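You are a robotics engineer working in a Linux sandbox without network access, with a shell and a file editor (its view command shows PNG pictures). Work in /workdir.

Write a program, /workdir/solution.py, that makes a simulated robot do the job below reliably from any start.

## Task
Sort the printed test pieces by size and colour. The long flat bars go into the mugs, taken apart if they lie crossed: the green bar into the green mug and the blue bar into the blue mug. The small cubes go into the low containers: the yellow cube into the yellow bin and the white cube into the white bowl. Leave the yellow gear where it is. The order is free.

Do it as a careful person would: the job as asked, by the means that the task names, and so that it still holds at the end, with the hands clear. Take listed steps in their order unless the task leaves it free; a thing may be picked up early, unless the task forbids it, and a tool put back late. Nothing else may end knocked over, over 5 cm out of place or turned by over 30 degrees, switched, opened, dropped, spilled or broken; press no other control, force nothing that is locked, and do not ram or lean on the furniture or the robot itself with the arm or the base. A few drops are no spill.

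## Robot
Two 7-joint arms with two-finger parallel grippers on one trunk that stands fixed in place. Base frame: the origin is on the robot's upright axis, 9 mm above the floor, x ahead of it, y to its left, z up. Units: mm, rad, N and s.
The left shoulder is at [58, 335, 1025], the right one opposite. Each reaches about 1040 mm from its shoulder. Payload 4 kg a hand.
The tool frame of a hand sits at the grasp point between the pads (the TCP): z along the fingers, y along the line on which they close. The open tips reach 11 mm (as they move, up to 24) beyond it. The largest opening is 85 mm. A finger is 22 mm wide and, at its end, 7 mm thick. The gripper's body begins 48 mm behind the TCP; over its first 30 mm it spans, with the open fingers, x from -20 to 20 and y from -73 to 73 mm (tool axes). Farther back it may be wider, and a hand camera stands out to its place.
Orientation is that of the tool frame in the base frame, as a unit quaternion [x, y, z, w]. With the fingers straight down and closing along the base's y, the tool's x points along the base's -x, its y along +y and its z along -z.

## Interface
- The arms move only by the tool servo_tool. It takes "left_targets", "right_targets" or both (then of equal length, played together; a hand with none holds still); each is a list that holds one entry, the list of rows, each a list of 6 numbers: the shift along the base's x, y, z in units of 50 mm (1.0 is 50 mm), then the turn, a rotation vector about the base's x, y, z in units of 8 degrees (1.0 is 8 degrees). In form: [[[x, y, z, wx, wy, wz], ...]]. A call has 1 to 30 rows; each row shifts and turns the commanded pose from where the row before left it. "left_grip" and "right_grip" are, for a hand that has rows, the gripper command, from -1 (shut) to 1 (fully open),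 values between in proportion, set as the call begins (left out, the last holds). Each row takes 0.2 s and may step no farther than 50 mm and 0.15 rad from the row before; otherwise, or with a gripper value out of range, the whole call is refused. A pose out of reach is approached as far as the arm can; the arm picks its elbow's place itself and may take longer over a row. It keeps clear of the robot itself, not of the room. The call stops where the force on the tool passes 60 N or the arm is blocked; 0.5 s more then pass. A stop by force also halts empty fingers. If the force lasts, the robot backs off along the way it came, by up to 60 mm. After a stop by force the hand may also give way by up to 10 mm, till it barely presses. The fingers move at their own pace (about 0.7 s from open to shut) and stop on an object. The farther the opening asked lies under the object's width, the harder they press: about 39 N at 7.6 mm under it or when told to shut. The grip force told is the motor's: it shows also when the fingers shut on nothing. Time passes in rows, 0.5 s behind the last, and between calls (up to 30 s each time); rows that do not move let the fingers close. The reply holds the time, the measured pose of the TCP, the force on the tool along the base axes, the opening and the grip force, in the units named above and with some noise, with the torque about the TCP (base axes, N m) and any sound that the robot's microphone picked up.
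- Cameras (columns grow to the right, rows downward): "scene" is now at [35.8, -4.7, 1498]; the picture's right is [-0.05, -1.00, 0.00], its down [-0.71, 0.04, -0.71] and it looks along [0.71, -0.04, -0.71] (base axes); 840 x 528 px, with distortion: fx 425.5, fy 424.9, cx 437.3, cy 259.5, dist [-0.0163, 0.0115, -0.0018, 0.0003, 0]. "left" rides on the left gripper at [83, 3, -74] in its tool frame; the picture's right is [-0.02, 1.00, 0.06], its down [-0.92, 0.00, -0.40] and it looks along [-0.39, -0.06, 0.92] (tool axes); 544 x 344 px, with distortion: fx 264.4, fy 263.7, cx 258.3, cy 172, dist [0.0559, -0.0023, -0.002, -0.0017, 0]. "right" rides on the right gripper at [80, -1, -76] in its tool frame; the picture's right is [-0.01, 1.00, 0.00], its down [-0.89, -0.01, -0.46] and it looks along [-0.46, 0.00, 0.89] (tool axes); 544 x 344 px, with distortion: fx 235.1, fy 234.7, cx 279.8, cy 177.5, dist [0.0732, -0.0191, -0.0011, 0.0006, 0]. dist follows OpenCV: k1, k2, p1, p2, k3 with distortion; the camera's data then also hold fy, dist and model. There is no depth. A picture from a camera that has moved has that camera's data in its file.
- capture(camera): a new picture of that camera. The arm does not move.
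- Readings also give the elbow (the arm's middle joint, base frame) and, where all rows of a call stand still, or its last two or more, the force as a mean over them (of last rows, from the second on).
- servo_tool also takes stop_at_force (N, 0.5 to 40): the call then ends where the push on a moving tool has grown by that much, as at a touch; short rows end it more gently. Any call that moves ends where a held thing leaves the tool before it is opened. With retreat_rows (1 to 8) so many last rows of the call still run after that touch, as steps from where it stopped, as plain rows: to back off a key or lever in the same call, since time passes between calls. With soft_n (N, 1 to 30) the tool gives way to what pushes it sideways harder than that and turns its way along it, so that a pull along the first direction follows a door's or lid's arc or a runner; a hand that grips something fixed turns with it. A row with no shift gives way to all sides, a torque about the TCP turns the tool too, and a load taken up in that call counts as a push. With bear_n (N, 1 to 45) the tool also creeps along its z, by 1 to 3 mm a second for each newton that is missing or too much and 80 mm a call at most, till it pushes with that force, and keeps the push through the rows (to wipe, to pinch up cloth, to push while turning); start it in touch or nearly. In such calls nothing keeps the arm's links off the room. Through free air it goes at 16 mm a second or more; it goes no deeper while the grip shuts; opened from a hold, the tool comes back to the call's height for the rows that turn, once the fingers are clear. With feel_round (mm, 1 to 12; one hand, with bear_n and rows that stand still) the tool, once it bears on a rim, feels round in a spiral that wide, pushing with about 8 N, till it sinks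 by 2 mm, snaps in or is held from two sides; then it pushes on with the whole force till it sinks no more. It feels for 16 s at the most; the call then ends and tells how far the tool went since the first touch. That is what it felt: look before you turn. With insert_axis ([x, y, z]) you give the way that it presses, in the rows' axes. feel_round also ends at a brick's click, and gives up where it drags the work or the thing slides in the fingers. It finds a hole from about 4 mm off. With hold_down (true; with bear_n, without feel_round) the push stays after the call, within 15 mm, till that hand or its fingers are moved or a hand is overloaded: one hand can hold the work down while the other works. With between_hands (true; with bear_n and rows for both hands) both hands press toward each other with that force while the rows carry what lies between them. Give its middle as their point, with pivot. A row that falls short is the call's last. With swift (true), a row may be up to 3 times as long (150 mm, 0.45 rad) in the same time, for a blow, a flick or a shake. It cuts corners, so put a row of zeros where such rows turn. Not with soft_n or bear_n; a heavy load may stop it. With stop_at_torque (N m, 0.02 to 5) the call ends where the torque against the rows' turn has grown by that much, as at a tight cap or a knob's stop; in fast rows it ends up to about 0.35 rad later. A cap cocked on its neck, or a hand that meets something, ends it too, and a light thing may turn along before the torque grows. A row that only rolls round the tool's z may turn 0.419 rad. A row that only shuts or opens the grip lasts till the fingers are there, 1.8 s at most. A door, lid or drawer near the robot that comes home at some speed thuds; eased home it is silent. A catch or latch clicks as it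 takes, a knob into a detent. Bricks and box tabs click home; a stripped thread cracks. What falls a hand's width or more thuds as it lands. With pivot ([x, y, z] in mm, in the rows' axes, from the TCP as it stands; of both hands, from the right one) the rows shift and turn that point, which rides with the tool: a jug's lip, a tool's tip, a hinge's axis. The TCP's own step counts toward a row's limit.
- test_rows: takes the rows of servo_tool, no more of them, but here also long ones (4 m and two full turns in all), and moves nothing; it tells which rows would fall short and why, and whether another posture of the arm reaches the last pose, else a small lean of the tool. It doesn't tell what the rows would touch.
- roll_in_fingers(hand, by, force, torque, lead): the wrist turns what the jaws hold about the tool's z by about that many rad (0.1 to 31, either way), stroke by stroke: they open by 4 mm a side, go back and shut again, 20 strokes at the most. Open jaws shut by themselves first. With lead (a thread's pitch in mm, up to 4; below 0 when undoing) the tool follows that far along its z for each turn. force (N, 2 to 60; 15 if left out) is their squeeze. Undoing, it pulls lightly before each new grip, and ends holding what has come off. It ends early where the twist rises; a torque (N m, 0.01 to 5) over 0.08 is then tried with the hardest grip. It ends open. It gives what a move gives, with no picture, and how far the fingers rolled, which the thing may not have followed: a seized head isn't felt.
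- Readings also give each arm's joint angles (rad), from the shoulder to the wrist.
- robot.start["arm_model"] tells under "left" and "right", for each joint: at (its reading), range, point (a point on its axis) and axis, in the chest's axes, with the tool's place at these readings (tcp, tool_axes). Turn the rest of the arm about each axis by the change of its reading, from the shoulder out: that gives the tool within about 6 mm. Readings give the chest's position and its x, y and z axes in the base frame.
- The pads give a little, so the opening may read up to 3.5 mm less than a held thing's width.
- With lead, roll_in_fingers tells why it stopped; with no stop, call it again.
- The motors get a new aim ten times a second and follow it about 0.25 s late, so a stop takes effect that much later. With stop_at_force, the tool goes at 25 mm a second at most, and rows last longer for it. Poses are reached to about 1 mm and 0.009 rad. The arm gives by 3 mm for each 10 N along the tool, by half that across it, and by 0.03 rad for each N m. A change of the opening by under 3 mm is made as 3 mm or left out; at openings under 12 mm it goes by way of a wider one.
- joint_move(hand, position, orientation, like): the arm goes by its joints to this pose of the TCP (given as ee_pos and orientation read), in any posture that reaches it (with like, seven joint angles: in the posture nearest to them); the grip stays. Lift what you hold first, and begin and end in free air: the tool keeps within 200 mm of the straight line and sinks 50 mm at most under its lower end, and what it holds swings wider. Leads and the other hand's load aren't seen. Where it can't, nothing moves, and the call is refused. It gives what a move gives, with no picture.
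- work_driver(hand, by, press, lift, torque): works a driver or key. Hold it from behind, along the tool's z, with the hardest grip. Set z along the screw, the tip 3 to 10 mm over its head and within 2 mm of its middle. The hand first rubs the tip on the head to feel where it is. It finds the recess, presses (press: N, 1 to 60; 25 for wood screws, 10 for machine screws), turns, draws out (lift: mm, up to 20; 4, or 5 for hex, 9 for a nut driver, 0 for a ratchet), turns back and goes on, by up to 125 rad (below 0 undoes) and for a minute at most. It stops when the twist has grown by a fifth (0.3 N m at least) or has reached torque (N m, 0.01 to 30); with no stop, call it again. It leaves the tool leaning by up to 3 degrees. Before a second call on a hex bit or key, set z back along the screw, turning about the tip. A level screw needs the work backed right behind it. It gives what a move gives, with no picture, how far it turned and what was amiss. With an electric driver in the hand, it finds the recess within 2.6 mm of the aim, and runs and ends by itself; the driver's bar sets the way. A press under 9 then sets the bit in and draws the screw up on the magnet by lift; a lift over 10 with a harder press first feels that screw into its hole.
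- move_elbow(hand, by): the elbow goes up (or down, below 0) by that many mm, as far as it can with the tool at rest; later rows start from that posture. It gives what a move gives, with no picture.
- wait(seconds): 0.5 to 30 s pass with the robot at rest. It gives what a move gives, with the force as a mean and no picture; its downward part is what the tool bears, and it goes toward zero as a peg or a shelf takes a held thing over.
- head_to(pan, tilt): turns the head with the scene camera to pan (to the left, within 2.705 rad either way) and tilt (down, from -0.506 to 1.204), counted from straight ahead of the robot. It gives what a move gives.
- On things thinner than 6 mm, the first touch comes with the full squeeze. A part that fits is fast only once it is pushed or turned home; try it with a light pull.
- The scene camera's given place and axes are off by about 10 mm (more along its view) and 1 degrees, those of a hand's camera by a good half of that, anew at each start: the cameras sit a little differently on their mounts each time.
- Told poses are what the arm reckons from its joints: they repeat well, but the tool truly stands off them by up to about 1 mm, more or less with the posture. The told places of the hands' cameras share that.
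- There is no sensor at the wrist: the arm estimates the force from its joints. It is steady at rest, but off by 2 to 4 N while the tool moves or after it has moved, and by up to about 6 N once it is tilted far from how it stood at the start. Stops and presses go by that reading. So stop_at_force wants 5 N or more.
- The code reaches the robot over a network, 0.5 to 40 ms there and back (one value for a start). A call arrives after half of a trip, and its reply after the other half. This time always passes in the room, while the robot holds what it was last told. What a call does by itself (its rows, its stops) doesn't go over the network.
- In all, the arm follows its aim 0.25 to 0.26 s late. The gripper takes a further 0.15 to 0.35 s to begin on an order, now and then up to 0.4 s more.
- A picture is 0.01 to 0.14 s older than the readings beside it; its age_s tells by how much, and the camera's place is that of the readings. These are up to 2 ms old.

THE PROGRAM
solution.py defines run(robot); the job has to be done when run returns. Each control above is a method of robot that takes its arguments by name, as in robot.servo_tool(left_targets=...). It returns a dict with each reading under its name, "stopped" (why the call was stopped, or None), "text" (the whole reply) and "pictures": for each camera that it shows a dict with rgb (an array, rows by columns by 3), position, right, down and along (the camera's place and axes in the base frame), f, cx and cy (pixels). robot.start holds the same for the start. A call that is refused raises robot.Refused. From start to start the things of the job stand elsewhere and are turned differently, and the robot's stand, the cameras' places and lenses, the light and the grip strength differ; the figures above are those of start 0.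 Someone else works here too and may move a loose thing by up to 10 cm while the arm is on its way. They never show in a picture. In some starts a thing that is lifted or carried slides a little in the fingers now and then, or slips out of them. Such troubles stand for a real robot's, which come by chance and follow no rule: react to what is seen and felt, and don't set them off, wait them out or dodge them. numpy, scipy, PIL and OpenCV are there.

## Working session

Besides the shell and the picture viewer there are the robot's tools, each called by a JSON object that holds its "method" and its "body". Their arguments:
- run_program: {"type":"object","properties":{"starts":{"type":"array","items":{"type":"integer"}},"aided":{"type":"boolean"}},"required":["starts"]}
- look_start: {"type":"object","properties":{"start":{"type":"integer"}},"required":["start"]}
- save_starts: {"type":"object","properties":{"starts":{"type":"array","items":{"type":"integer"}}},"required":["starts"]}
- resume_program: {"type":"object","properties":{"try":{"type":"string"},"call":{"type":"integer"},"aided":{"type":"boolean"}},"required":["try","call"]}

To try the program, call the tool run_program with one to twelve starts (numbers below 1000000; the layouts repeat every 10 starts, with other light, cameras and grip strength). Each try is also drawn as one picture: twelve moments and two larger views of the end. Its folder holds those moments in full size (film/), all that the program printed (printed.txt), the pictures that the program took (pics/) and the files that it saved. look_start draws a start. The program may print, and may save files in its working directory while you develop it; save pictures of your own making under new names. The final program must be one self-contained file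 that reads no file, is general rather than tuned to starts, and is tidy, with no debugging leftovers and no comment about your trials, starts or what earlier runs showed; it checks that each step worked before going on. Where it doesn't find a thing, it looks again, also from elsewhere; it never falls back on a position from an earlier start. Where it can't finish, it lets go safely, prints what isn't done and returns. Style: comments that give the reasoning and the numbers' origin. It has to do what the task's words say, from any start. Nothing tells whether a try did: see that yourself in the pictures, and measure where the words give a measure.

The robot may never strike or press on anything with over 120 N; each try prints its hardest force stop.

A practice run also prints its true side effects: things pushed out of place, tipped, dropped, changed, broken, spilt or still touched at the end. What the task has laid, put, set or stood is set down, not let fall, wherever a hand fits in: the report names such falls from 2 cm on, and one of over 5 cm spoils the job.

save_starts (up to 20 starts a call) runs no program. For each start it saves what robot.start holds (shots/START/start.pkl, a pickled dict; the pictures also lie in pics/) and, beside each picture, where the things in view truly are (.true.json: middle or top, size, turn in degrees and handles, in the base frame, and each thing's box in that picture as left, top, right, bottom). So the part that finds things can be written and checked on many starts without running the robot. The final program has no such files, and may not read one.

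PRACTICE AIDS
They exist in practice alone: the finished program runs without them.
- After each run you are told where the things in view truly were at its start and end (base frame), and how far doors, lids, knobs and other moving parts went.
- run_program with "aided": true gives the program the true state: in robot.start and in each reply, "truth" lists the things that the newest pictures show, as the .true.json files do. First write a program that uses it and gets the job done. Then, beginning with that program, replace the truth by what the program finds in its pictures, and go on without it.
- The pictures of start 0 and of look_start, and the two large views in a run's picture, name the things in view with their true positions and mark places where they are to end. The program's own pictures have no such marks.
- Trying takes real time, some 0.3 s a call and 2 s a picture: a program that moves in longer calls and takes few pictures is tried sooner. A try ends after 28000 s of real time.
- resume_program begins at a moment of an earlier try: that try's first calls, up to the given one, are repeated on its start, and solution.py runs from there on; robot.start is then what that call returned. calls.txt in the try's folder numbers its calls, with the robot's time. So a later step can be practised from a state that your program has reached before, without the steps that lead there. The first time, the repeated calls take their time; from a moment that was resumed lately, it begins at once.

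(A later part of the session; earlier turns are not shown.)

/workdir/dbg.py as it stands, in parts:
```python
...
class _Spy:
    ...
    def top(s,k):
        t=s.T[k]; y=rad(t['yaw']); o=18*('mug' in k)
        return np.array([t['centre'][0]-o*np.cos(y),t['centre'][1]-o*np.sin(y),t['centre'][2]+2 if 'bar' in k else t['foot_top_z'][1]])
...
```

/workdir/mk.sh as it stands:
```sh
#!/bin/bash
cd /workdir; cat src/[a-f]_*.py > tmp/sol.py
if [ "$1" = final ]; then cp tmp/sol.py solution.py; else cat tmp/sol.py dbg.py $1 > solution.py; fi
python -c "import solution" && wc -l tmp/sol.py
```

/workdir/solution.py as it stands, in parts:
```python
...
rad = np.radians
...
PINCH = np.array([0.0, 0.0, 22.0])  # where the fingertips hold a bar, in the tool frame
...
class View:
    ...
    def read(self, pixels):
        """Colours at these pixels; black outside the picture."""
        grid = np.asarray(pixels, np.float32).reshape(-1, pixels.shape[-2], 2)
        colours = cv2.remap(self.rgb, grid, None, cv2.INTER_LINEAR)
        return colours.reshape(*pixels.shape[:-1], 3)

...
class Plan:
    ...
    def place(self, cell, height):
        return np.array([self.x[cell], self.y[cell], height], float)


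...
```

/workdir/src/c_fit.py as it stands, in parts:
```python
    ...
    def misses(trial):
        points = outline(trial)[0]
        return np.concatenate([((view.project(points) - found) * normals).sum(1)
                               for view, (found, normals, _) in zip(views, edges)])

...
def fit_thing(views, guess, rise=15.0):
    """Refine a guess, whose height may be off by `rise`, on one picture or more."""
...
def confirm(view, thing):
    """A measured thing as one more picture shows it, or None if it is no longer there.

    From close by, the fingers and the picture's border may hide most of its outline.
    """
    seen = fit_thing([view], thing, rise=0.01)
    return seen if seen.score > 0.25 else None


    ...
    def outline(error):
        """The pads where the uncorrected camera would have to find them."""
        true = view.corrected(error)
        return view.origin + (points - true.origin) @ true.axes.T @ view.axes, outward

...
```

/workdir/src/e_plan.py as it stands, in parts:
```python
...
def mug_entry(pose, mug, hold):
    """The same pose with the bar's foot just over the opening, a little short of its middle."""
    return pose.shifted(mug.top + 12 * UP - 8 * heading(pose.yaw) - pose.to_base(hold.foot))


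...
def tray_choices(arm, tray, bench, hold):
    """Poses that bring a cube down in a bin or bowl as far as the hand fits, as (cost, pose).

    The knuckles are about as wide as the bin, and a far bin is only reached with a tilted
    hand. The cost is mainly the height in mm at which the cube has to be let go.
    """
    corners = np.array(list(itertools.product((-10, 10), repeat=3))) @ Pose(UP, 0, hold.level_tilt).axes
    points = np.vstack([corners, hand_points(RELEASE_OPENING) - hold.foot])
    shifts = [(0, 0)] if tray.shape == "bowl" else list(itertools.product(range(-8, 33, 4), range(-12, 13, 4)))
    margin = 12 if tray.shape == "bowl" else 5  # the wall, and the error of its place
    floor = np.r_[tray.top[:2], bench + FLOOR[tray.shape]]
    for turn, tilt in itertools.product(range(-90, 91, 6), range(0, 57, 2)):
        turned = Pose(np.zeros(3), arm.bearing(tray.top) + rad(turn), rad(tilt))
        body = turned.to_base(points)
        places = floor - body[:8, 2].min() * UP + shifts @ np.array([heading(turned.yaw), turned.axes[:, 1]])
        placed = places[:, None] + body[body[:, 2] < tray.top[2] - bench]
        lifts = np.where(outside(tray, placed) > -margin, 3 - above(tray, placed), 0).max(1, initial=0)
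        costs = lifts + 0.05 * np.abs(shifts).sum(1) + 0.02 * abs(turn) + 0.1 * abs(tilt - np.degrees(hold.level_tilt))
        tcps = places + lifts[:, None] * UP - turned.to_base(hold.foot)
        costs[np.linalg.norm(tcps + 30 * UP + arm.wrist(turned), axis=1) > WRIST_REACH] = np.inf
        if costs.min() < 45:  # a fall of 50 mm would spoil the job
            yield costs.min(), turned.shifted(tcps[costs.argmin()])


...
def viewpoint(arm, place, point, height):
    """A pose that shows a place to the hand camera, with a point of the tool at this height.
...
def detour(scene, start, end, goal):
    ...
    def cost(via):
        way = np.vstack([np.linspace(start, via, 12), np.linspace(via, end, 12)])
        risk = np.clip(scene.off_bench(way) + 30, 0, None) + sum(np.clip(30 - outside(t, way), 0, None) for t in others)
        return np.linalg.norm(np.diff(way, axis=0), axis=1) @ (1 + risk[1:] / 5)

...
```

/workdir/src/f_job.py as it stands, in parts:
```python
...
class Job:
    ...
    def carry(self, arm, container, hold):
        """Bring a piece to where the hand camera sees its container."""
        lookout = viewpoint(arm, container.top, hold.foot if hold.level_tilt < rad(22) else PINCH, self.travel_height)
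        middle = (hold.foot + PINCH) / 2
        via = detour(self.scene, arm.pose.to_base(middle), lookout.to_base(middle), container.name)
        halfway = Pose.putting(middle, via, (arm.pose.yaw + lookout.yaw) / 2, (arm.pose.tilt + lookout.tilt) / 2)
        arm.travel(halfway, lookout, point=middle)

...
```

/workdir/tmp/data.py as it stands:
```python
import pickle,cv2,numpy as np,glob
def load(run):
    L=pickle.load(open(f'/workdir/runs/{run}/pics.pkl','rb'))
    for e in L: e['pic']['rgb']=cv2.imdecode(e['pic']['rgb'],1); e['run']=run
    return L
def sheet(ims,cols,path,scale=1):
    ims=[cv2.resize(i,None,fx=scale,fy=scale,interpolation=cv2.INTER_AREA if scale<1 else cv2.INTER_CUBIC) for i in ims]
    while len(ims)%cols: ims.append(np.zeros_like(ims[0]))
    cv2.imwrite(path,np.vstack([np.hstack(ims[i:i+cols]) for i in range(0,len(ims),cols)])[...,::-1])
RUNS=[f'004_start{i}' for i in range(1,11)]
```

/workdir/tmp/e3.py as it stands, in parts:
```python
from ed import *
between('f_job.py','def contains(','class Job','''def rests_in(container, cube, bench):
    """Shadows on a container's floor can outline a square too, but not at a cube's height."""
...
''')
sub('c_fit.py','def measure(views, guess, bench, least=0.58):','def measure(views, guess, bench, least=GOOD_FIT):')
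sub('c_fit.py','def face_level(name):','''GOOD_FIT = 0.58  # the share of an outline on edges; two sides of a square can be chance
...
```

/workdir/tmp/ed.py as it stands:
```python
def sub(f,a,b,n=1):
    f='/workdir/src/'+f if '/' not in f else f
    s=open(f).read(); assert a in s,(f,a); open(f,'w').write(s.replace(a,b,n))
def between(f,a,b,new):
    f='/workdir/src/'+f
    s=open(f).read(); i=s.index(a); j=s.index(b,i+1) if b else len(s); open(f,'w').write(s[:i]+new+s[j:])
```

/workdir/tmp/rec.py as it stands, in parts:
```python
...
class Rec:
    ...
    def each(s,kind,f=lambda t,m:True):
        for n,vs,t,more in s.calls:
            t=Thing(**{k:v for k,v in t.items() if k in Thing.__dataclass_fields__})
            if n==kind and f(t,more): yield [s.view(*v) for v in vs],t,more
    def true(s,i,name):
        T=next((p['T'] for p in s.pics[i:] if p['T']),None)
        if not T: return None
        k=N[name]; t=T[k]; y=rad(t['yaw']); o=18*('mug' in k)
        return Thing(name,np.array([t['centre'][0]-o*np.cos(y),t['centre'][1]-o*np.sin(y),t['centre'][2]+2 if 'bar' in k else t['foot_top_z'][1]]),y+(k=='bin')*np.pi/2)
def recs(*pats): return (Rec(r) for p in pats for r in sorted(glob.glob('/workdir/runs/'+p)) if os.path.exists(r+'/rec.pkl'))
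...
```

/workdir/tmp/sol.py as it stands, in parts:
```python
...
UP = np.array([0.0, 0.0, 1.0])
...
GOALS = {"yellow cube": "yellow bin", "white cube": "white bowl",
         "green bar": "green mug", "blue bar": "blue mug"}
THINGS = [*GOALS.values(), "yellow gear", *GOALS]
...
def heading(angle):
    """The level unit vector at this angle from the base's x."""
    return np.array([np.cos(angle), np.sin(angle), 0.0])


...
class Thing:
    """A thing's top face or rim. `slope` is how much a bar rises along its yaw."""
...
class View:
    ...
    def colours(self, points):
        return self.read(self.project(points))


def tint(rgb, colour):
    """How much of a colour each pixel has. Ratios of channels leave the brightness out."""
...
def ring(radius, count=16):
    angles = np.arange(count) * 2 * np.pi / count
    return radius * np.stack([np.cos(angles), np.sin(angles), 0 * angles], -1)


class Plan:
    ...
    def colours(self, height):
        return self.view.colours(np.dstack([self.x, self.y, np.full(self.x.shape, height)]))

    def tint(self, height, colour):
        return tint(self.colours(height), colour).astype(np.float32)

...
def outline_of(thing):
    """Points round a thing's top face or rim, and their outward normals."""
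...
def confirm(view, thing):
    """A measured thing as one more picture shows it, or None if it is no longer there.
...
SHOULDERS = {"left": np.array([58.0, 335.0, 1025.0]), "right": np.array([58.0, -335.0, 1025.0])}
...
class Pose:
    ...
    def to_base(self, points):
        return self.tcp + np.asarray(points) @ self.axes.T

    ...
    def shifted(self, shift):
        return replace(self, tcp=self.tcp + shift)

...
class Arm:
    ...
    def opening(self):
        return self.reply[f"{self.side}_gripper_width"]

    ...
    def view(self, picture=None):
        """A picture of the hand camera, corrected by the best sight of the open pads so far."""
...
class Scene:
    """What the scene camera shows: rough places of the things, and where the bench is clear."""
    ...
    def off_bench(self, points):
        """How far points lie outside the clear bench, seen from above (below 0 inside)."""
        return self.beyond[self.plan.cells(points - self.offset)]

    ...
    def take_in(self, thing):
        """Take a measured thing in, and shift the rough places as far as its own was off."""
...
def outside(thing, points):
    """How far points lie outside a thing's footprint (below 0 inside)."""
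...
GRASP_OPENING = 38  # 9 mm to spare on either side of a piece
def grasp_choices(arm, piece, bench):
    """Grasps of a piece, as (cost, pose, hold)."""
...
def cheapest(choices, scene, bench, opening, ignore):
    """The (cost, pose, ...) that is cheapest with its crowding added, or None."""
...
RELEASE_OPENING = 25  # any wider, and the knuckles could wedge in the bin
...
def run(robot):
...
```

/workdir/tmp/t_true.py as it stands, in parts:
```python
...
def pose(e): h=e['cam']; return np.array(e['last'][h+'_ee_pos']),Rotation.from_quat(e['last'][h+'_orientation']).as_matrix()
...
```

View /workdir/tmp/o.png

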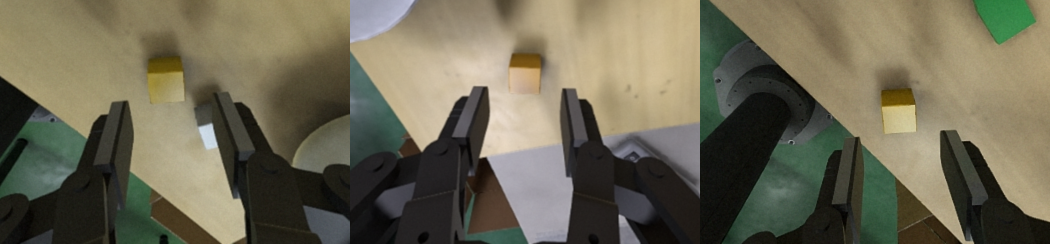

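```bash
cd /workdir && for s in 41 40; do grep "\* bbar\|_grip': -" runs/010_start$s/log.txt | tail -13 | sed 's/ F \[.*w / w /' | cut -c1-130; echo; done; cd tmp; cat > t_cf.py <<'E'
from rec import *
o=[]
for r in recs('008*','009*','010*'):
    for V,t,m in r.each('confirm',lambda t,m:t.name=='yellow cube'):
        v=V[0]; tr=r.true(v.id,t.name)
        toward=(v.origin-t.top)*(1,1,0); side=t.top+10*(toward/np.linalg.norm(toward)-UP)
        o.append((round(np.linalg.norm(tr.top-t.top))>10,round(float(np.median(tint(v.colours(side+ring(3)),'yellow'))),2),round(float(np.median(tint(v.colours(side+ring(30)),'yellow'))),2),bool(confirm(v,t))))
print(sorted(o))
E
python t_cf.py
```

```text
      * bbar [627.0, 105.0, 754.0] -42.0 0 [752.0, 756.0] in tool [ 1.6 71.5 57.4]
   servo l 225.3 1 {'left_grip': -0.1} [673.7  62.1 923.5] [-42.  -0.] w 38.5 [ 0.4  1.  -0.2  0.6  0.2  1.5  0.3]  
   servo l 236.5 1 {'left_grip': -1.0} [674.1  61.5 775.4] [-42.   0.] w 19.9 [ 0.3  1.1 -0.2  0.8  0.2  1.2  0.2]  
      * bbar [626.0, 104.0, 754.0] -42.0 0 [752.0, 756.0] in tool [-64.2   0.2  21.2]
      * bbar [627.0, 104.0, 774.0] -42.0 0 [772.0, 776.0] in tool [-63.7  -0.2  21.9]
      * bbar [626.0, 104.0, 897.0] -42.0 5 [889.0, 905.0] in tool [-64.2  -0.2  27.1]
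      * bbar [729.0, 88.0, 930.0] -20.0 30 [890.0, 969.0] in tool [-63.4  -0.4  26.8]
      * bbar [870.0, 37.0, 966.0] -20.0 72 [894.0, 1038.0] in tool [-62.9  -1.2  30.3]
      * bbar [858.0, 41.0, 842.0] -20.0 72 [770.0, 914.0] in tool [-62.8  -1.   31. ]
      * bbar [858.0, 42.0, 831.0] -19.0 71 [759.0, 902.0] in tool [-62.7  -1.1  28.5]
      * bbar [857.0, 43.0, 833.0] -21.0 71 [761.0, 904.0] in tool [-62.7  -1.6  29.1]
   servo l 254.0 1 {'left_grip': -0.1} [856.4  41.3 902. ] [-21.  65.] w 38.1 [ 0.4  1.   0.1  1.4  0.1 -0.4 -0.1]  
      * bbar [853.0, 40.0, 821.0] -29.0 54 [759.0, 883.0] in tool [-74.6   2.6  31.6]

      * bbar [639.0, 91.0, 744.0] -40.0 1 [741.0, 746.0] in tool [-68.1  48.4 162.3]
   servo r 252.7 1 {'right_grip': -0.1} [583.9 122.4 910.3] [140.   0.] w 38.5 [ 0.6  1.2 -0.5  0.4  0.5  1.6  1.6]  
   servo r 264.1 1 {'right_grip': -1.0} [591.2 130.5 765.2] [139.  -0.] w 20.0 [ 0.6  1.3 -0.5  0.6  0.5  1.4  1.6]  
      * bbar [638.0, 90.0, 743.0] -41.0 0 [741.0, 745.0] in tool [-61.8   0.1  22.3]
      * bbar [638.0, 89.0, 763.0] -41.0 0 [761.0, 765.0] in tool [-62.1   0.1  21.6]
      * bbar [630.0, 82.0, 887.0] -41.0 2 [882.0, 892.0] in tool [-62.2  -0.   24.7]
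      * bbar [691.0, -69.0, 919.0] -157.0 30 [879.0, 959.0] in tool [-61.6  -0.3  27. ]
      * bbar [828.0, -8.0, 955.0] -158.0 72 [883.0, 1027.0] in tool [-62.1  -0.2  30.4]
      * bbar [816.0, -13.0, 831.0] -158.0 72 [760.0, 903.0] in tool [-62.4   0.6  30.6]
      * bbar [816.0, -14.0, 819.0] -156.0 70 [748.0, 891.0] in tool [-62.1   0.4  28.9]
      * bbar [815.0, -14.0, 822.0] -157.0 70 [751.0, 893.0] in tool [-61.5  -0.2  29. ]
   servo r 284.6 1 {'right_grip': -0.1} [815.9 -14.  889.9] [23. 65.] w 38.0 [ 0.5  1.   0.2  1.5  0.2 -0.5 -0.3]  
      * bbar [813.0, -16.0, 810.0] -163.0 54 [748.0, 872.0] in tool [-73.8   0.5  30.8]

[(False, 0.54, 0.15, True), (False, 0.54, 0.27, True), (False, 0.58, 0.36, True), (False, 0.6, 0.18, True), (False, 0.61, 0.42, True), (False, 0.64, 0.27, True), (False, 0.64, 0.41, True), (False, 0.65, 0.19, True), (False, 0.66, 0.19, True), (False, 0.66, 0.29, True), (False, 0.69, 0.17, False), (False, 0.7, 0.14, True), (False, 0.74, 0.27, True), (False, 0.74, 0.29, True), (False, 0.75, 0.28, True), (False, 0.75, 0.33, True), (False, 0.76, 0.27, False), (False, 0.76, 0.27, False), (False, 0.76, 0.27, False), (False, 0.76, 0.27, False), (False, 0.76, 0.28, False), (False, 0.76, 0.29, False), (False, 0.77, 0.19, True), (False, 0.77, 0.27, False), (False, 0.77, 0.27, False), (False, 0.77, 0.27, False), (False, 0.77, 0.27, False), (False, 0.77, 0.28, False), (False, 0.77, 0.28, False), (False, 0.77, 0.29, False), (False, 0.77, 0.29, False), (False, 0.77, 0.33, True), (False, 0.77, 0.34, True), (False, 0.77, 0.4, True), (False, 0.78, 0.24, False), (False, 0.79, 0.24, False), (False, 0.79, 0.29, True), (False, 0.8, 0.2, True), (False, 0.8, 0.33, True), (False, 0.8, 0.34, True), (False, 0.81, 0.31, False), (False, 0.82, 0.2, False), (False, 0.82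, 0.22, True), (False, 0.83, 0.31, False), (False, 0.84, 0.21, False), (False, 0.85, 0.35, True), (False, 0.9, 0.11, True), (True, 0.18, 0.18, False), (True, 0.28, 0.28, False), (True, 0.29, 0.33, False), (True, 0.36, 0.35, False)]
```

```bash
cd /workdir/tmp && cat > e4.py <<'E'
from ed import *
sub('c_fit.py','''    seen = fit_thing([view], thing, rise=0.01)
''','''    if thing.name == "yellow cube":
        # A sheen may wash its top out, but not its near side. Wood is half as yellow.
        toward = (view.origin - thing.top) * (1, 1, 0)
        side = thing.top + 10 * (toward / np.linalg.norm(toward) - UP)
        if np.median(tint(view.colours(side + ring(3)), "yellow")) > 0.6:
            return thing
    seen = fit_thing([view], thing, rise=0.01)
''')
sub('e_plan.py','''    """The same pose with the bar's foot just over the opening, a little short of its middle."""
    return pose.shifted(mug.top + 12 * UP - 8 * heading(pose.yaw) - pose.to_base(hold.foot))''','''    """The same pose with the bar's foot just over the opening.

    The aim is short of the middle, since a bar that has sagged in the fingers hangs farther on.
    """
    return pose.shifted(mug.top + 12 * UP - 14 * heading(pose.yaw) - pose.to_base(hold.foot))''')
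E
python e4.py && cd .. && ./mk.sh
```

```text
1232 tmp/sol.py
```

{"method": "run_program", "body": {"starts": [45,46,47,48,49,50,51,52,53,54,55,58], "aided": true}}

```text
start 45: the program ran to its end; ended at 331 s after 174 calls; force stops 0; side effects: none; picture: runs/013_start45/film.png
truly, at the start (base frame, mm): test bar middle [735.0, 103.0, 748.0], turned -96.0 degrees; mug middle [944.0, 116.0, 790.0], turned -67.0 degrees; test bar middle [735.0, 103.0, 744.0], turned -46.0 degrees; mug middle [855.0, -32.0, 790.0], turned 176.0 degrees; test cube middle [558.0, -26.0, 752.0], turned 170.0 degrees; parts bin middle [885.0, -217.0, 779.0], turned -173.0 degrees; test cube middle [614.0, 23.0, 752.0], turned 10.0 degrees; rice bowl middle [683.0, -185.0, 769.0], turned 159.0 degrees; pedestal fan rotor middle [15.0, 816.0, 993.0], turned to -0.0 degrees (shut 0.0, open 360.0)
truly, at the end (base frame, mm): test bar middle [950.0, 136.0, 811.0], turned -160.0 degrees; mug middle [944.0, 116.0, 790.0], turned -67.0 degrees; test bar middle [886.0, -38.0, 811.0], turned -23.0 degrees; mug middle [855.0, -32.0, 790.0], turned 176.0 degrees; parts bin middle [885.0, -217.0, 779.0], turned -173.0 degrees; test cube middle [684.0, -184.0, 756.0], turned -77.0 degrees; rice bowl middle [683.0, -185.0, 769.0], turned 159.0 degrees
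truly, parts that move: pedestal fan rotor turns from 0 (shut) to 360 (open) degrees: -0 at the start, -0 to -0 on the way, -0 at the end; mailer box lid turns from 0 (shut) to 150 (open) degrees: 110.5 at the start, 110.5 to 118 on the way, 118 at the end
Setback with the white cube: the white cube is no longer seen where it was.
The yellow cube is in the yellow bin.
The white cube is in the white bowl.
The green bar is in the green mug.
The blue bar is in the blue mug.

start 46: the program ran to its end; ended at 286 s after 159 calls; force stops 0; side effects: none; picture: runs/013_start46/film.png
truly, at the start (base frame, mm): test bar middle [660.0, 27.0, 761.0], turned -95.0 degrees; mug middle [879.0, 15.0, 803.0], turned 171.0 degrees; test bar middle [660.0, 27.0, 757.0], turned -45.0 degrees; mug middle [878.0, -105.0, 803.0], turned 162.0 degrees; test cube middle [780.0, -66.0, 765.0], turned 8.0 degrees; parts bin middle [765.0, -236.0, 791.0], turned -169.0 degrees; test cube middle [558.0, -14.0, 765.0], turned 47.0 degrees; rice bowl middle [613.0, -220.0, 781.0], turned 69.0 degrees; printed gear middle [625.0, 211.0, 764.0], turned -95.0 degrees
truly, at the end (base frame, mm): test bar middle [909.0, 17.0, 824.0], turned -153.0 degrees; mug middle [879.0, 15.0, 803.0], turned 171.0 degrees; test bar middle [908.0, -117.0, 824.0], turned -31.0 degrees; mug middle [878.0, -105.0, 803.0], turned 162.0 degrees; test cube middle [764.0, -236.0, 768.0], turned 56.0 degrees; parts bin middle [765.0, -236.0, 791.0], turned -169.0 degrees; test cube middle [613.0, -221.0, 769.0], turned 12.0 degrees; rice bowl middle [613.0, -220.0, 781.0], turned 69.0 degrees
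truly, parts that move: mailer box lid turns from 0 (shut) to 150 (open) degrees: 109.9 at the start, 109.9 to 109.9 on the way, 109.9 at the end; near end flap turns from 0 (shut) to 170 (open) degrees: 100 at the start, 100 to 100 on the way, 100 at the end
The yellow cube is in the yellow bin.
The white cube is in the white bowl.
The green bar is in the green mug.
The blue bar is in the blue mug.

start 47: the program ran to its end; ended at 326 s after 181 calls; force stops 0; side effects: none; picture: runs/013_start47/film.png
truly, at the start (base frame, mm): test bar middle [661.0, 175.0, 749.0], turned -89.0 degrees; mug middle [772.0, 179.0, 791.0], turned -84.0 degrees; test bar middle [661.0, 175.0, 745.0], turned -39.0 degrees; mug middle [909.0, 55.0, 791.0], turned 49.0 degrees; test cube middle [585.0, -6.0, 753.0], turned 145.0 degrees; parts bin middle [806.0, -114.0, 779.0], turned -72.0 degrees; test cube middle [588.0, -52.0, 753.0], turned -110.0 degrees; rice bowl middle [644.0, -136.0, 770.0], turned -5.0 degrees
truly, at the end (base frame, mm): test bar middle [784.0, 199.0, 813.0], turned 21.0 degrees; mug middle [772.0, 179.0, 791.0], turned -84.0 degrees; test bar middle [911.0, 39.0, 812.0], turned 162.0 degrees; mug middle [909.0, 55.0, 791.0], turned 49.0 degrees; test cube middle [824.0, -128.0, 756.0], turned 59.0 degrees; parts bin middle [806.0, -114.0, 779.0], turned -72.0 degrees; test cube middle [645.0, -136.0, 757.0], turned -71.0 degrees; rice bowl middle [644.0, -136.0, 770.0], turned -5.0 degrees; printed gear middle [609.0, 354.0, 752.0], turned -89.0 degrees
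truly, parts that move: mailer box lid turns from 0 (shut) to 150 (open) degrees: 118 at the start, 109.6 to 118 on the way, 118 at the end
Setback with the yellow cube: the yellow cube is no longer seen where it was.
The yellow cube is in the yellow bin.
The white cube is in the white bowl.
The green bar is in the green mug.
The blue bar is in the blue mug.

start 48: the program ran to its end; ended at 292 s after 164 calls; force stops 0; side effects: none; picture: runs/013_start48/film.png
truly, at the start (base frame, mm): test bar middle [584.0, -39.0, 751.0], turned -97.0 degrees; mug middle [793.0, -26.0, 792.0], turned 52.0 degrees; test bar middle [584.0, -39.0, 747.0], turned -47.0 degrees; mug middle [728.0, -201.0, 792.0], turned -2.0 degrees; test cube middle [671.0, -101.0, 755.0], turned -177.0 degrees; parts bin middle [716.0, -313.0, 779.0], turned -100.0 degrees; test cube middle [492.0, -98.0, 755.0], turned 179.0 degrees; rice bowl middle [544.0, -284.0, 771.0], turned 112.0 degrees; printed gear middle [555.0, 146.0, 754.0], turned -97.0 degrees; boxed spool middle [716.0, 252.0, 848.0], turned -113.0 degrees; boxed spool middle [716.0, 252.0, 779.0], turned -115.0 degrees
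truly, at the end (base frame, mm): test bar middle [795.0, -35.0, 814.0], turned -160.0 degrees; mug middle [793.0, -26.0, 792.0], turned 52.0 degrees; test bar middle [721.0, -209.0, 814.0], turned -40.0 degrees; mug middle [728.0, -201.0, 792.0], turned -2.0 degrees; test cube middle [716.0, -312.0, 757.0], turned 26.0 degrees; parts bin middle [716.0, -313.0, 779.0], turned -100.0 degrees; test cube middle [544.0, -284.0, 759.0], turned 96.0 degrees; rice bowl middle [544.0, -284.0, 771.0], turned 112.0 degrees
truly, parts that move: near end flap turns from 0 (shut) to 170 (open) degrees: 100 at the start, 100 to 100 on the way, 100 at the end
The yellow cube is in the yellow bin.
The white cube is in the white bowl.
The green bar is in the green mug.
The blue bar is in the blue mug.

start 49: the program ran to its end; ended at 320 s after 175 calls; force stops 0; side effects: none; picture: runs/013_start49/film.png
truly, at the start (base frame, mm): test bar middle [699.0, 68.0, 763.0], turned -91.0 degrees; mug middle [911.0, 126.0, 805.0], turned -75.0 degrees; test bar middle [699.0, 68.0, 759.0], turned -41.0 degrees; mug middle [893.0, -61.0, 805.0], turned -174.0 degrees; test cube middle [618.0, -205.0, 767.0], turned 163.0 degrees; parts bin middle [836.0, -234.0, 793.0], turned -43.0 degrees; test cube middle [562.0, 39.0, 767.0], turned 118.0 degrees; rice bowl middle [565.0, -93.0, 783.0], turned 93.0 degrees
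truly, at the end (base frame, mm): test bar middle [920.0, 148.0, 826.0], turned -166.0 degrees; mug middle [911.0, 126.0, 805.0], turned -75.0 degrees; test bar middle [924.0, -64.0, 826.0], turned -26.0 degrees; mug middle [893.0, -61.0, 805.0], turned -174.0 degrees; test cube middle [849.0, -238.0, 770.0], turned 57.0 degrees; parts bin middle [836.0, -234.0, 793.0], turned -43.0 degrees; test cube middle [570.0, -95.0, 771.0], turned 50.0 degrees; rice bowl middle [565.0, -93.0, 783.0], turned 93.0 degrees
truly, parts that move: mailer box lid turns from 0 (shut) to 150 (open) degrees: 109.6 at the start, 109.6 to 109.6 on the way, 109.6 at the end
Setback with the white cube: the white cube is no longer seen where it was.
The yellow cube is in the yellow bin.
The white cube is in the white bowl.
The green bar is in the green mug.
The blue bar is in the blue mug.

start 50: the program ran to its end; ended at 276 s after 153 calls; force stops 0; side effects: none; picture: runs/013_start50/film.png
truly, at the start (base frame, mm): test bar middle [667.0, 136.0, 747.0], turned -94.0 degrees; mug middle [828.0, 185.0, 789.0], turned 154.0 degrees; test bar middle [667.0, 136.0, 743.0], turned -44.0 degrees; mug middle [818.0, -22.0, 789.0], turned -3.0 degrees; test cube middle [665.0, 0.0, 751.0], turned -88.0 degrees; parts bin middle [825.0, -179.0, 779.0], turned 112.0 degrees; test cube middle [615.0, -41.0, 751.0], turned -171.0 degrees; rice bowl middle [652.0, -158.0, 769.0], turned -105.0 degrees; printed gear middle [628.0, 318.0, 751.0], turned -94.0 degrees; boxed spool middle [766.0, 439.0, 845.0], turned -61.0 degrees; boxed spool middle [766.0, 439.0, 776.0], turned -63.0 degrees
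truly, at the end (base frame, mm): test bar middle [859.0, 176.0, 811.0], turned 165.0 degrees; mug middle [828.0, 185.0, 789.0], turned 154.0 degrees; test bar middle [813.0, -25.0, 811.0], turned -28.0 degrees; mug middle [818.0, -22.0, 789.0], turned -3.0 degrees; test cube middle [848.0, -195.0, 754.0], turned 144.0 degrees; parts bin middle [824.0, -179.0, 779.0], turned 112.0 degrees; test cube middle [653.0, -158.0, 755.0], turned 106.0 degrees; rice bowl middle [652.0, -158.0, 769.0], turned -105.0 degrees
truly, parts that move: mailer box lid turns from 0 (shut) to 150 (open) degrees: 110.5 at the start, 110.5 to 110.5 on the way, 110.5 at the end
The yellow cube is in the yellow bin.
The white cube is in the white bowl.
The green bar is in the green mug.
The blue bar is in the blue mug.

start 51: the program ran to its end; ended at 308 s after 177 calls; force stops 0; side effects: none; picture: runs/013_start51/film.png
truly, at the start (base frame, mm): test bar middle [631.0, 202.0, 758.0], turned -94.0 degrees; mug middle [805.0, 251.0, 799.0], turned -34.0 degrees; test bar middle [631.0, 202.0, 754.0], turned -44.0 degrees; mug middle [834.0, 65.0, 799.0], turned 115.0 degrees; test cube middle [737.0, 36.0, 762.0], turned -180.0 degrees; parts bin middle [844.0, -99.0, 787.0], turned -30.0 degrees; test cube middle [676.0, 28.0, 762.0], turned -175.0 degrees; rice bowl middle [604.0, -155.0, 779.0], turned 38.0 degrees; printed gear middle [593.0, 385.0, 761.0], turned -94.0 degrees
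truly, at the end (base frame, mm): test bar middle [804.0, 260.0, 821.0], turned -1.0 degrees; mug middle [805.0, 251.0, 799.0], turned -34.0 degrees; test bar middle [855.0, 44.0, 821.0], turned -23.0 degrees; mug middle [834.0, 65.0, 799.0], turned 115.0 degrees; test cube middle [872.0, -93.0, 765.0], turned -176.0 degrees; parts bin middle [844.0, -99.0, 787.0], turned -30.0 degrees; test cube middle [604.0, -154.0, 766.0], turned -162.0 degrees; rice bowl middle [604.0, -155.0, 779.0], turned 38.0 degrees; printed gear middle [593.0, 385.0, 761.0], turned -94.0 degrees
truly, parts that move: mailer box lid turns from 0 (shut) to 150 (open) degrees: 109.6 at the start, 109.6 to 118 on the way, 118 at the end
Setback with the yellow cube: the yellow cube is no longer seen where it was.
The yellow cube is in the yellow bin.
The white cube is in the white bowl.
The green bar is in the green mug.
The blue bar is in the blue mug.

start 52: the program ran to its end; ended at 296 s after 156 calls; force stops 0; side effects: none; picture: runs/013_start52/film.png
truly, at the start (base frame, mm): test bar middle [707.0, 104.0, 764.0], turned -93.0 degrees; mug middle [851.0, 122.0, 806.0], turned -177.0 degrees; test bar middle [707.0, 104.0, 760.0], turned -43.0 degrees; mug middle [876.0, -7.0, 806.0], turned 160.0 degrees; test cube middle [746.0, 28.0, 768.0], turned 162.0 degrees; parts bin middle [893.0, -157.0, 796.0], turned 61.0 degrees; test cube middle [538.0, -202.0, 768.0], turned 151.0 degrees; rice bowl middle [671.0, -125.0, 784.0], turned 98.0 degrees; printed gear middle [668.0, 286.0, 767.0], turned -93.0 degrees
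truly, at the end (base frame, mm): test bar middle [882.0, 120.0, 827.0], turned 168.0 degrees; mug middle [851.0, 122.0, 806.0], turned -177.0 degrees; test bar middle [905.0, -19.0, 827.0], turned 154.0 degrees; mug middle [876.0, -7.0, 806.0], turned 160.0 degrees; test cube middle [921.0, -144.0, 771.0], turned 119.0 degrees; parts bin middle [893.0, -157.0, 796.0], turned 61.0 degrees; test cube middle [670.0, -126.0, 772.0], turned 109.0 degrees; rice bowl middle [671.0, -125.0, 784.0], turned 98.0 degrees
truly, parts that move: mailer box lid turns from 0 (shut) to 150 (open) degrees: 110.4 at the start, 110.4 to 110.4 on the way, 110.4 at the end; near end flap turns from 0 (shut) to 170 (open) degrees: 100 at the start, 100 to 100 on the way, 100 at the end
The yellow cube is in the yellow bin.
The white cube is in the white bowl.
The green bar is in the green mug.
The blue bar is in the blue mug.

start 53: the program ran to its end; ended at 323 s after 185 calls; force stops 0; side effects: none; picture: runs/013_start53/film.png
truly, at the start (base frame, mm): test bar middle [658.0, 211.0, 748.0], turned -84.0 degrees; mug middle [807.0, 300.0, 789.0], turned -150.0 degrees; test bar middle [658.0, 211.0, 744.0], turned -34.0 degrees; mug middle [849.0, 102.0, 789.0], turned 82.0 degrees; test cube middle [680.0, 100.0, 752.0], turned 16.0 degrees; parts bin middle [853.0, -65.0, 779.0], turned 88.0 degrees; test cube middle [523.0, 180.0, 752.0], turned 13.0 degrees; rice bowl middle [605.0, -42.0, 769.0], turned -155.0 degrees; printed gear middle [588.0, 384.0, 752.0], turned -84.0 degrees; boxed spool middle [741.0, 473.0, 845.0], turned -76.0 degrees; boxed spool middle [741.0, 473.0, 776.0], turned -78.0 degrees; mailer box lid middle [799.0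, 633.0, 934.0], turned to 118.0 degrees (shut 0.0, open 150.0)
truly, at the end (base frame, mm): test bar middle [834.0, 316.0, 811.0], turned 35.0 degrees; mug middle [807.0, 300.0, 789.0], turned -150.0 degrees; test bar middle [860.0, 81.0, 811.0], turned -16.0 degrees; mug middle [849.0, 102.0, 789.0], turned 82.0 degrees; test cube middle [872.0, -83.0, 755.0], turned 58.0 degrees; parts bin middle [853.0, -65.0, 779.0], turned 88.0 degrees; test cube middle [603.0, -45.0, 756.0], turned 28.0 degrees; rice bowl middle [605.0, -42.0, 769.0], turned -155.0 degrees; printed gear middle [588.0, 384.0, 752.0], turned -84.0 degrees
truly, parts that move: mailer box lid turns from 0 (shut) to 150 (open) degrees: 118 at the start, 110.3 to 118 on the way, 118 at the end
Setback with the green bar: it slipped out of the fingers.
The yellow cube is in the yellow bin.
The white cube is in the white bowl.
The green bar is in the green mug.
The blue bar is in the blue mug.

start 54: the program ran to its end; ended at 314 s after 157 calls; force stops 0; side effects: none; picture: runs/013_start54/film.png
truly, at the start (base frame, mm): test bar middle [669.0, 66.0, 756.0], turned -96.0 degrees; mug middle [937.0, 73.0, 797.0], turned -110.0 degrees; test bar middle [669.0, 66.0, 752.0], turned -46.0 degrees; mug middle [919.0, -88.0, 797.0], turned 98.0 degrees; test cube middle [584.0, 2.0, 760.0], turned -130.0 degrees; parts bin middle [910.0, -237.0, 785.0], turned 165.0 degrees; test cube middle [790.0, -49.0, 760.0], turned 27.0 degrees; rice bowl middle [772.0, -162.0, 777.0], turned 80.0 degrees
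truly, at the end (base frame, mm): test bar middle [955.0, 96.0, 819.0], turned -151.0 degrees; mug middle [937.0, 73.0, 797.0], turned -110.0 degrees; test bar middle [933.0, -111.0, 818.0], turned -21.0 degrees; mug middle [919.0, -88.0, 797.0], turned 98.0 degrees; test cube middle [946.0, -226.0, 762.0], turned 177.0 degrees; parts bin middle [910.0, -237.0, 785.0], turned 165.0 degrees; test cube middle [772.0, -163.0, 764.0], turned 13.0 degrees; rice bowl middle [772.0, -162.0, 777.0], turned 80.0 degrees
truly, parts that move: mailer box lid turns from 0 (shut) to 150 (open) degrees: 109.8 at the start, 109.8 to 109.8 on the way, 109.8 at the end
The yellow cube is in the yellow bin.
The white cube is in the white bowl.
The green bar is in the green mug.
The blue bar is in the blue mug.

start 55: the program ran to its end; ended at 301 s after 163 calls; force stops 0; side effects: none; picture: runs/013_start55/film.png
truly, at the start (base frame, mm): test bar middle [735.0, 102.0, 748.0], turned -96.0 degrees; mug middle [944.0, 116.0, 790.0], turned -67.0 degrees; test bar middle [735.0, 102.0, 744.0], turned -46.0 degrees; mug middle [855.0, -32.0, 790.0], turned 176.0 degrees; test cube middle [558.0, -26.0, 752.0], turned 170.0 degrees; parts bin middle [885.0, -217.0, 779.0], turned -173.0 degrees; test cube middle [614.0, 23.0, 752.0], turned 10.0 degrees; rice bowl middle [683.0, -185.0, 769.0], turned 159.0 degrees
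truly, at the end (base frame, mm): test bar middle [950.0, 136.0, 811.0], turned -160.0 degrees; mug middle [944.0, 116.0, 790.0], turned -67.0 degrees; test bar middle [885.0, -39.0, 811.0], turned -20.0 degrees; mug middle [855.0, -32.0, 790.0], turned 176.0 degrees; test cube middle [906.0, -198.0, 755.0], turned 116.0 degrees; parts bin middle [884.0, -215.0, 779.0], turned -173.0 degrees; test cube middle [684.0, -183.0, 756.0], turned 14.0 degrees; rice bowl middle [683.0, -185.0, 769.0], turned 159.0 degrees
truly, parts that move: mailer box lid turns from 0 (shut) to 150 (open) degrees: 110.5 at the start, 110.5 to 118 on the way, 118 at the end
The yellow cube is in the yellow bin.
The white cube is in the white bowl.
The green bar is in the green mug.
The blue bar is in the blue mug.

start 58: the program ran to its end; ended at 352 s after 186 calls; force stops 0; side effects: none; picture: runs/013_start58/film.png
truly, at the start (base frame, mm): test bar middle [584.0, -39.0, 751.0], turned -97.0 degrees; mug middle [793.0, -26.0, 792.0], turned 52.0 degrees; test bar middle [584.0, -39.0, 747.0], turned -47.0 degrees; mug middle [728.0, -201.0, 792.0], turned -2.0 degrees; test cube middle [671.0, -101.0, 755.0], turned -177.0 degrees; parts bin middle [716.0, -313.0, 779.0], turned -100.0 degrees; test cube middle [492.0, -98.0, 755.0], turned 179.0 degrees; rice bowl middle [544.0, -284.0, 771.0], turned 112.0 degrees; printed gear middle [555.0, 146.0, 754.0], turned -97.0 degrees
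truly, at the end (base frame, mm): test bar middle [795.0, -36.0, 814.0], turned -165.0 degrees; mug middle [793.0, -26.0, 792.0], turned 52.0 degrees; test bar middle [721.0, -208.0, 814.0], turned -41.0 degrees; mug middle [728.0, -201.0, 792.0], turned -2.0 degrees; test cube middle [716.0, -313.0, 757.0], turned 170.0 degrees; parts bin middle [716.0, -313.0, 779.0], turned -100.0 degrees; test cube middle [544.0, -283.0, 759.0], turned 96.0 degrees; rice bowl middle [544.0, -284.0, 771.0], turned 112.0 degrees
Setback with the blue bar: it slipped out of the fingers.
The yellow cube is in the yellow bin.
The white cube is in the white bowl.
The green bar is in the green mug.
The blue bar is in the blue mug.
```

```bash
cd /workdir/tmp && cat > t_mc.py <<'E'
from rec import *
from multiprocessing import Pool
class FakeArm(Arm):
    def __init__(s,side): s.side,s.shoulder=side,SHOULDERS[side]; s.outward=np.sign(s.shoulder[1])
def one(run):
    r=Rec(run); rng=np.random.default_rng(1); T={n:r.true(0,n) for n in THINGS}; bench=T['white cube'].top[2]-20
    sc=Scene(r.view(0),bench,[],np.zeros(3))
    for n in ['yellow bin']+THINGS:
        T[n].measured=True
        if n!='yellow gear' or abs(T[n].top[2]-bench-18)<3: sc.take_in(T[n])
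        if 'mug' in n: sc.take_in(Thing(T[n].colour+' handle',T[n].top-8*UP+58*heading(T[n].yaw),T[n].yaw,measured=True))
    arms=[FakeArm(s) for s in SHOULDERS]; out=[]
    for n in GOALS:
        k=0
        while k<25:
            p=copy.copy(T[n]); p.top=p.top+rng.uniform(40,100)*heading(rng.uniform(0,6.28))
            pts=outline_of(p)[0]
            cl=min([outside(t,pts).min() for t in sc.things.values() if t.name!=n and not(t.shape=='bar'==p.shape)])
            if cl<8 or sc.off_bench(pts).max()>-5: continue
            k+=1; best=(np.inf,np.inf)
            for a in arms:
                g=cheapest(grasp_choices(a,p,bench),sc,bench,GRASP_OPENING,(n,))
                if g:
                    c=T[GOALS[n]]
                    rl=cheapest((mug_choices if c.shape=='mug' else tray_choices)(a,c,bench,g[2]),sc,bench,RELEASE_OPENING,(n,c.name)) or (200,)
                    if g[0]+rl[0]<sum(best): best=(g[0],rl[0])
            out.append((r.run[-1],n,round(cl),np.round(p.top[:2]).tolist(),np.round(best).tolist()))
        del sc.things[n]; sc.filled.add(GOALS[n])
    return out
if __name__=='__main__':
    R=sum(Pool(2).map(one,['013_start%d'%s for s in range(45,55)]),[])
    print(len(R))
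    for x in R:
        if x[4][0]>50 or x[4][1]>35: print(x)
E
time OMP_NUM_THREADS=1 OPENBLAS_NUM_THREADS=1 python t_mc.py
```

```text
1000
('5', 'green bar', 37, [798.0, 93.0], [344.0, 200.0])
('5', 'green bar', 24, [794.0, 80.0], [348.0, 200.0])
('5', 'green bar', 43, [787.0, 99.0], [239.0, 200.0])
('6', 'yellow cube', 20, [852.0, -53.0], [206.0, 5.0])
('6', 'yellow cube', 20, [833.0, -19.0], [67.0, 5.0])
('6', 'yellow cube', 19, [793.0, -142.0], [85.0, 5.0])
('6', 'yellow cube', 24, [842.0, -40.0], [96.0, 5.0])
('6', 'yellow cube', 18, [827.0, -129.0], [61.0, 2.0])
('6', 'yellow cube', 15, [799.0, -145.0], [148.0, 5.0])
('6', 'yellow cube', 12, [839.0, -136.0], [67.0, 3.0])
('7', 'green bar', 16, [660.0, 262.0], [70.0, 4.0])
('9', 'green bar', 14, [691.0, 168.0], [53.0, 7.0])
('1', 'yellow cube', 12, [804.0, -2.0], [53.0, 4.0])
('2', 'yellow cube', 19, [799.0, 75.0], [56.0, 22.0])
('2', 'yellow cube', 13, [748.0, 108.0], [10.0, 44.0])
('4', 'white cube', 10, [830.0, -113.0], [142.0, 1.0])
('4', 'white cube', 16, [823.0, -96.0], [70.0, 1.0])
('4', 'white cube', 16, [819.0, -94.0], [68.0, 13.0])
real	4m23.370s
user	7m16.726s
sys	0m0.288s
```

```bash
cd /workdir && ./mk.sh final && (python -m pyflakes solution.py 2>&1 | head); awk 'length>115{print FILENAME": "FNR": "length}' solution.py; python - <<'E'
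import ast,re
s=open('/workdir/solution.py').read(); t=ast.parse(s)
names=[n.name for n in ast.walk(t) if isinstance(n,(ast.FunctionDef,ast.ClassDef))]+[x.id for n in t.body if isinstance(n,ast.Assign) for x in n.targets if isinstance(x,ast.Name)]
print([n for n in names if len(re.findall(r'\b'+n+r'\b',s))<2])
for f in ast.walk(t):
    if isinstance(f,ast.FunctionDef):
        used={x.id for x in ast.walk(f) if isinstance(x,ast.Name) and isinstance(x.ctx,ast.Load)}
        u=[a.arg for a in f.args.args if a.arg not in used]+[x.id for x in ast.walk(f) if isinstance(x,ast.Name) and isinstance(x.ctx,ast.Store) and x.id not in used and x.id!='_']
        if u: print(f.name,u)
E
grep -n -i "truth\|open(\|pickle\|trial\|practice" solution.py
```

```text
1232 tmp/sol.py
python3.13: No module named pyflakes
solution.py: 885: 119
solution.py: 928: 120
solution.py: 1122: 118
['__post_init__']
307:    def misses(trial):
308:        points = outline(trial)[0]
```

```bash
cd /workdir/tmp && cat > e5.py <<'E'
from ed import *
sub('c_fit.py','def misses(trial):\n        points = outline(trial)[0]','def misses(values):\n        points = outline(values)[0]')
sub('e_plan.py','''    shifts = [(0, 0)] if tray.shape == "bowl" else list(itertools.product(range(-8, 33, 4), range(-12, 13, 4)))
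    margin = 12 if tray.shape == "bowl" else 5  # the wall, and the error of its place
''','''    # The margin is for the wall and the error of its place. A bowl is flat only in its middle.
    if tray.shape == "bowl":
        margin, shifts = 12, [(0, 0)]
    else:
        margin, shifts = 5, list(itertools.product(range(-8, 33, 4), range(-12, 13, 4)))
''')
sub('e_plan.py','''        costs = lifts + 0.05 * np.abs(shifts).sum(1) + 0.02 * abs(turn) + 0.1 * abs(tilt - np.degrees(hold.level_tilt))
''','''        costs = lifts + 0.05 * np.abs(shifts).sum(1) + 0.02 * abs(turn)
        costs += 0.1 * abs(tilt - np.degrees(hold.level_tilt))
''')
sub('e_plan.py','''        risk = np.clip(scene.off_bench(way) + 30, 0, None) + sum(np.clip(30 - outside(t, way), 0, None) for t in others)
''','''        gaps = [-scene.off_bench(way), *(outside(thing, way) for thing in others)]
        risk = np.clip(30 - np.array(gaps), 0, None).sum(0)
''')
sub('f_job.py','''        lookout = viewpoint(arm, container.top, hold.foot if hold.level_tilt < rad(22) else PINCH, self.travel_height)
''','''        lowest = hold.foot if hold.level_tilt < rad(22) else PINCH  # at the viewpoint's tilt
        lookout = viewpoint(arm, container.top, lowest, self.travel_height)
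''')
E
python e5.py && cd .. && ./mk.sh final && md5sum solution.py
```

```text
1238 tmp/sol.py
1d44261527e65dbed9be0a5ead276922  solution.py
```

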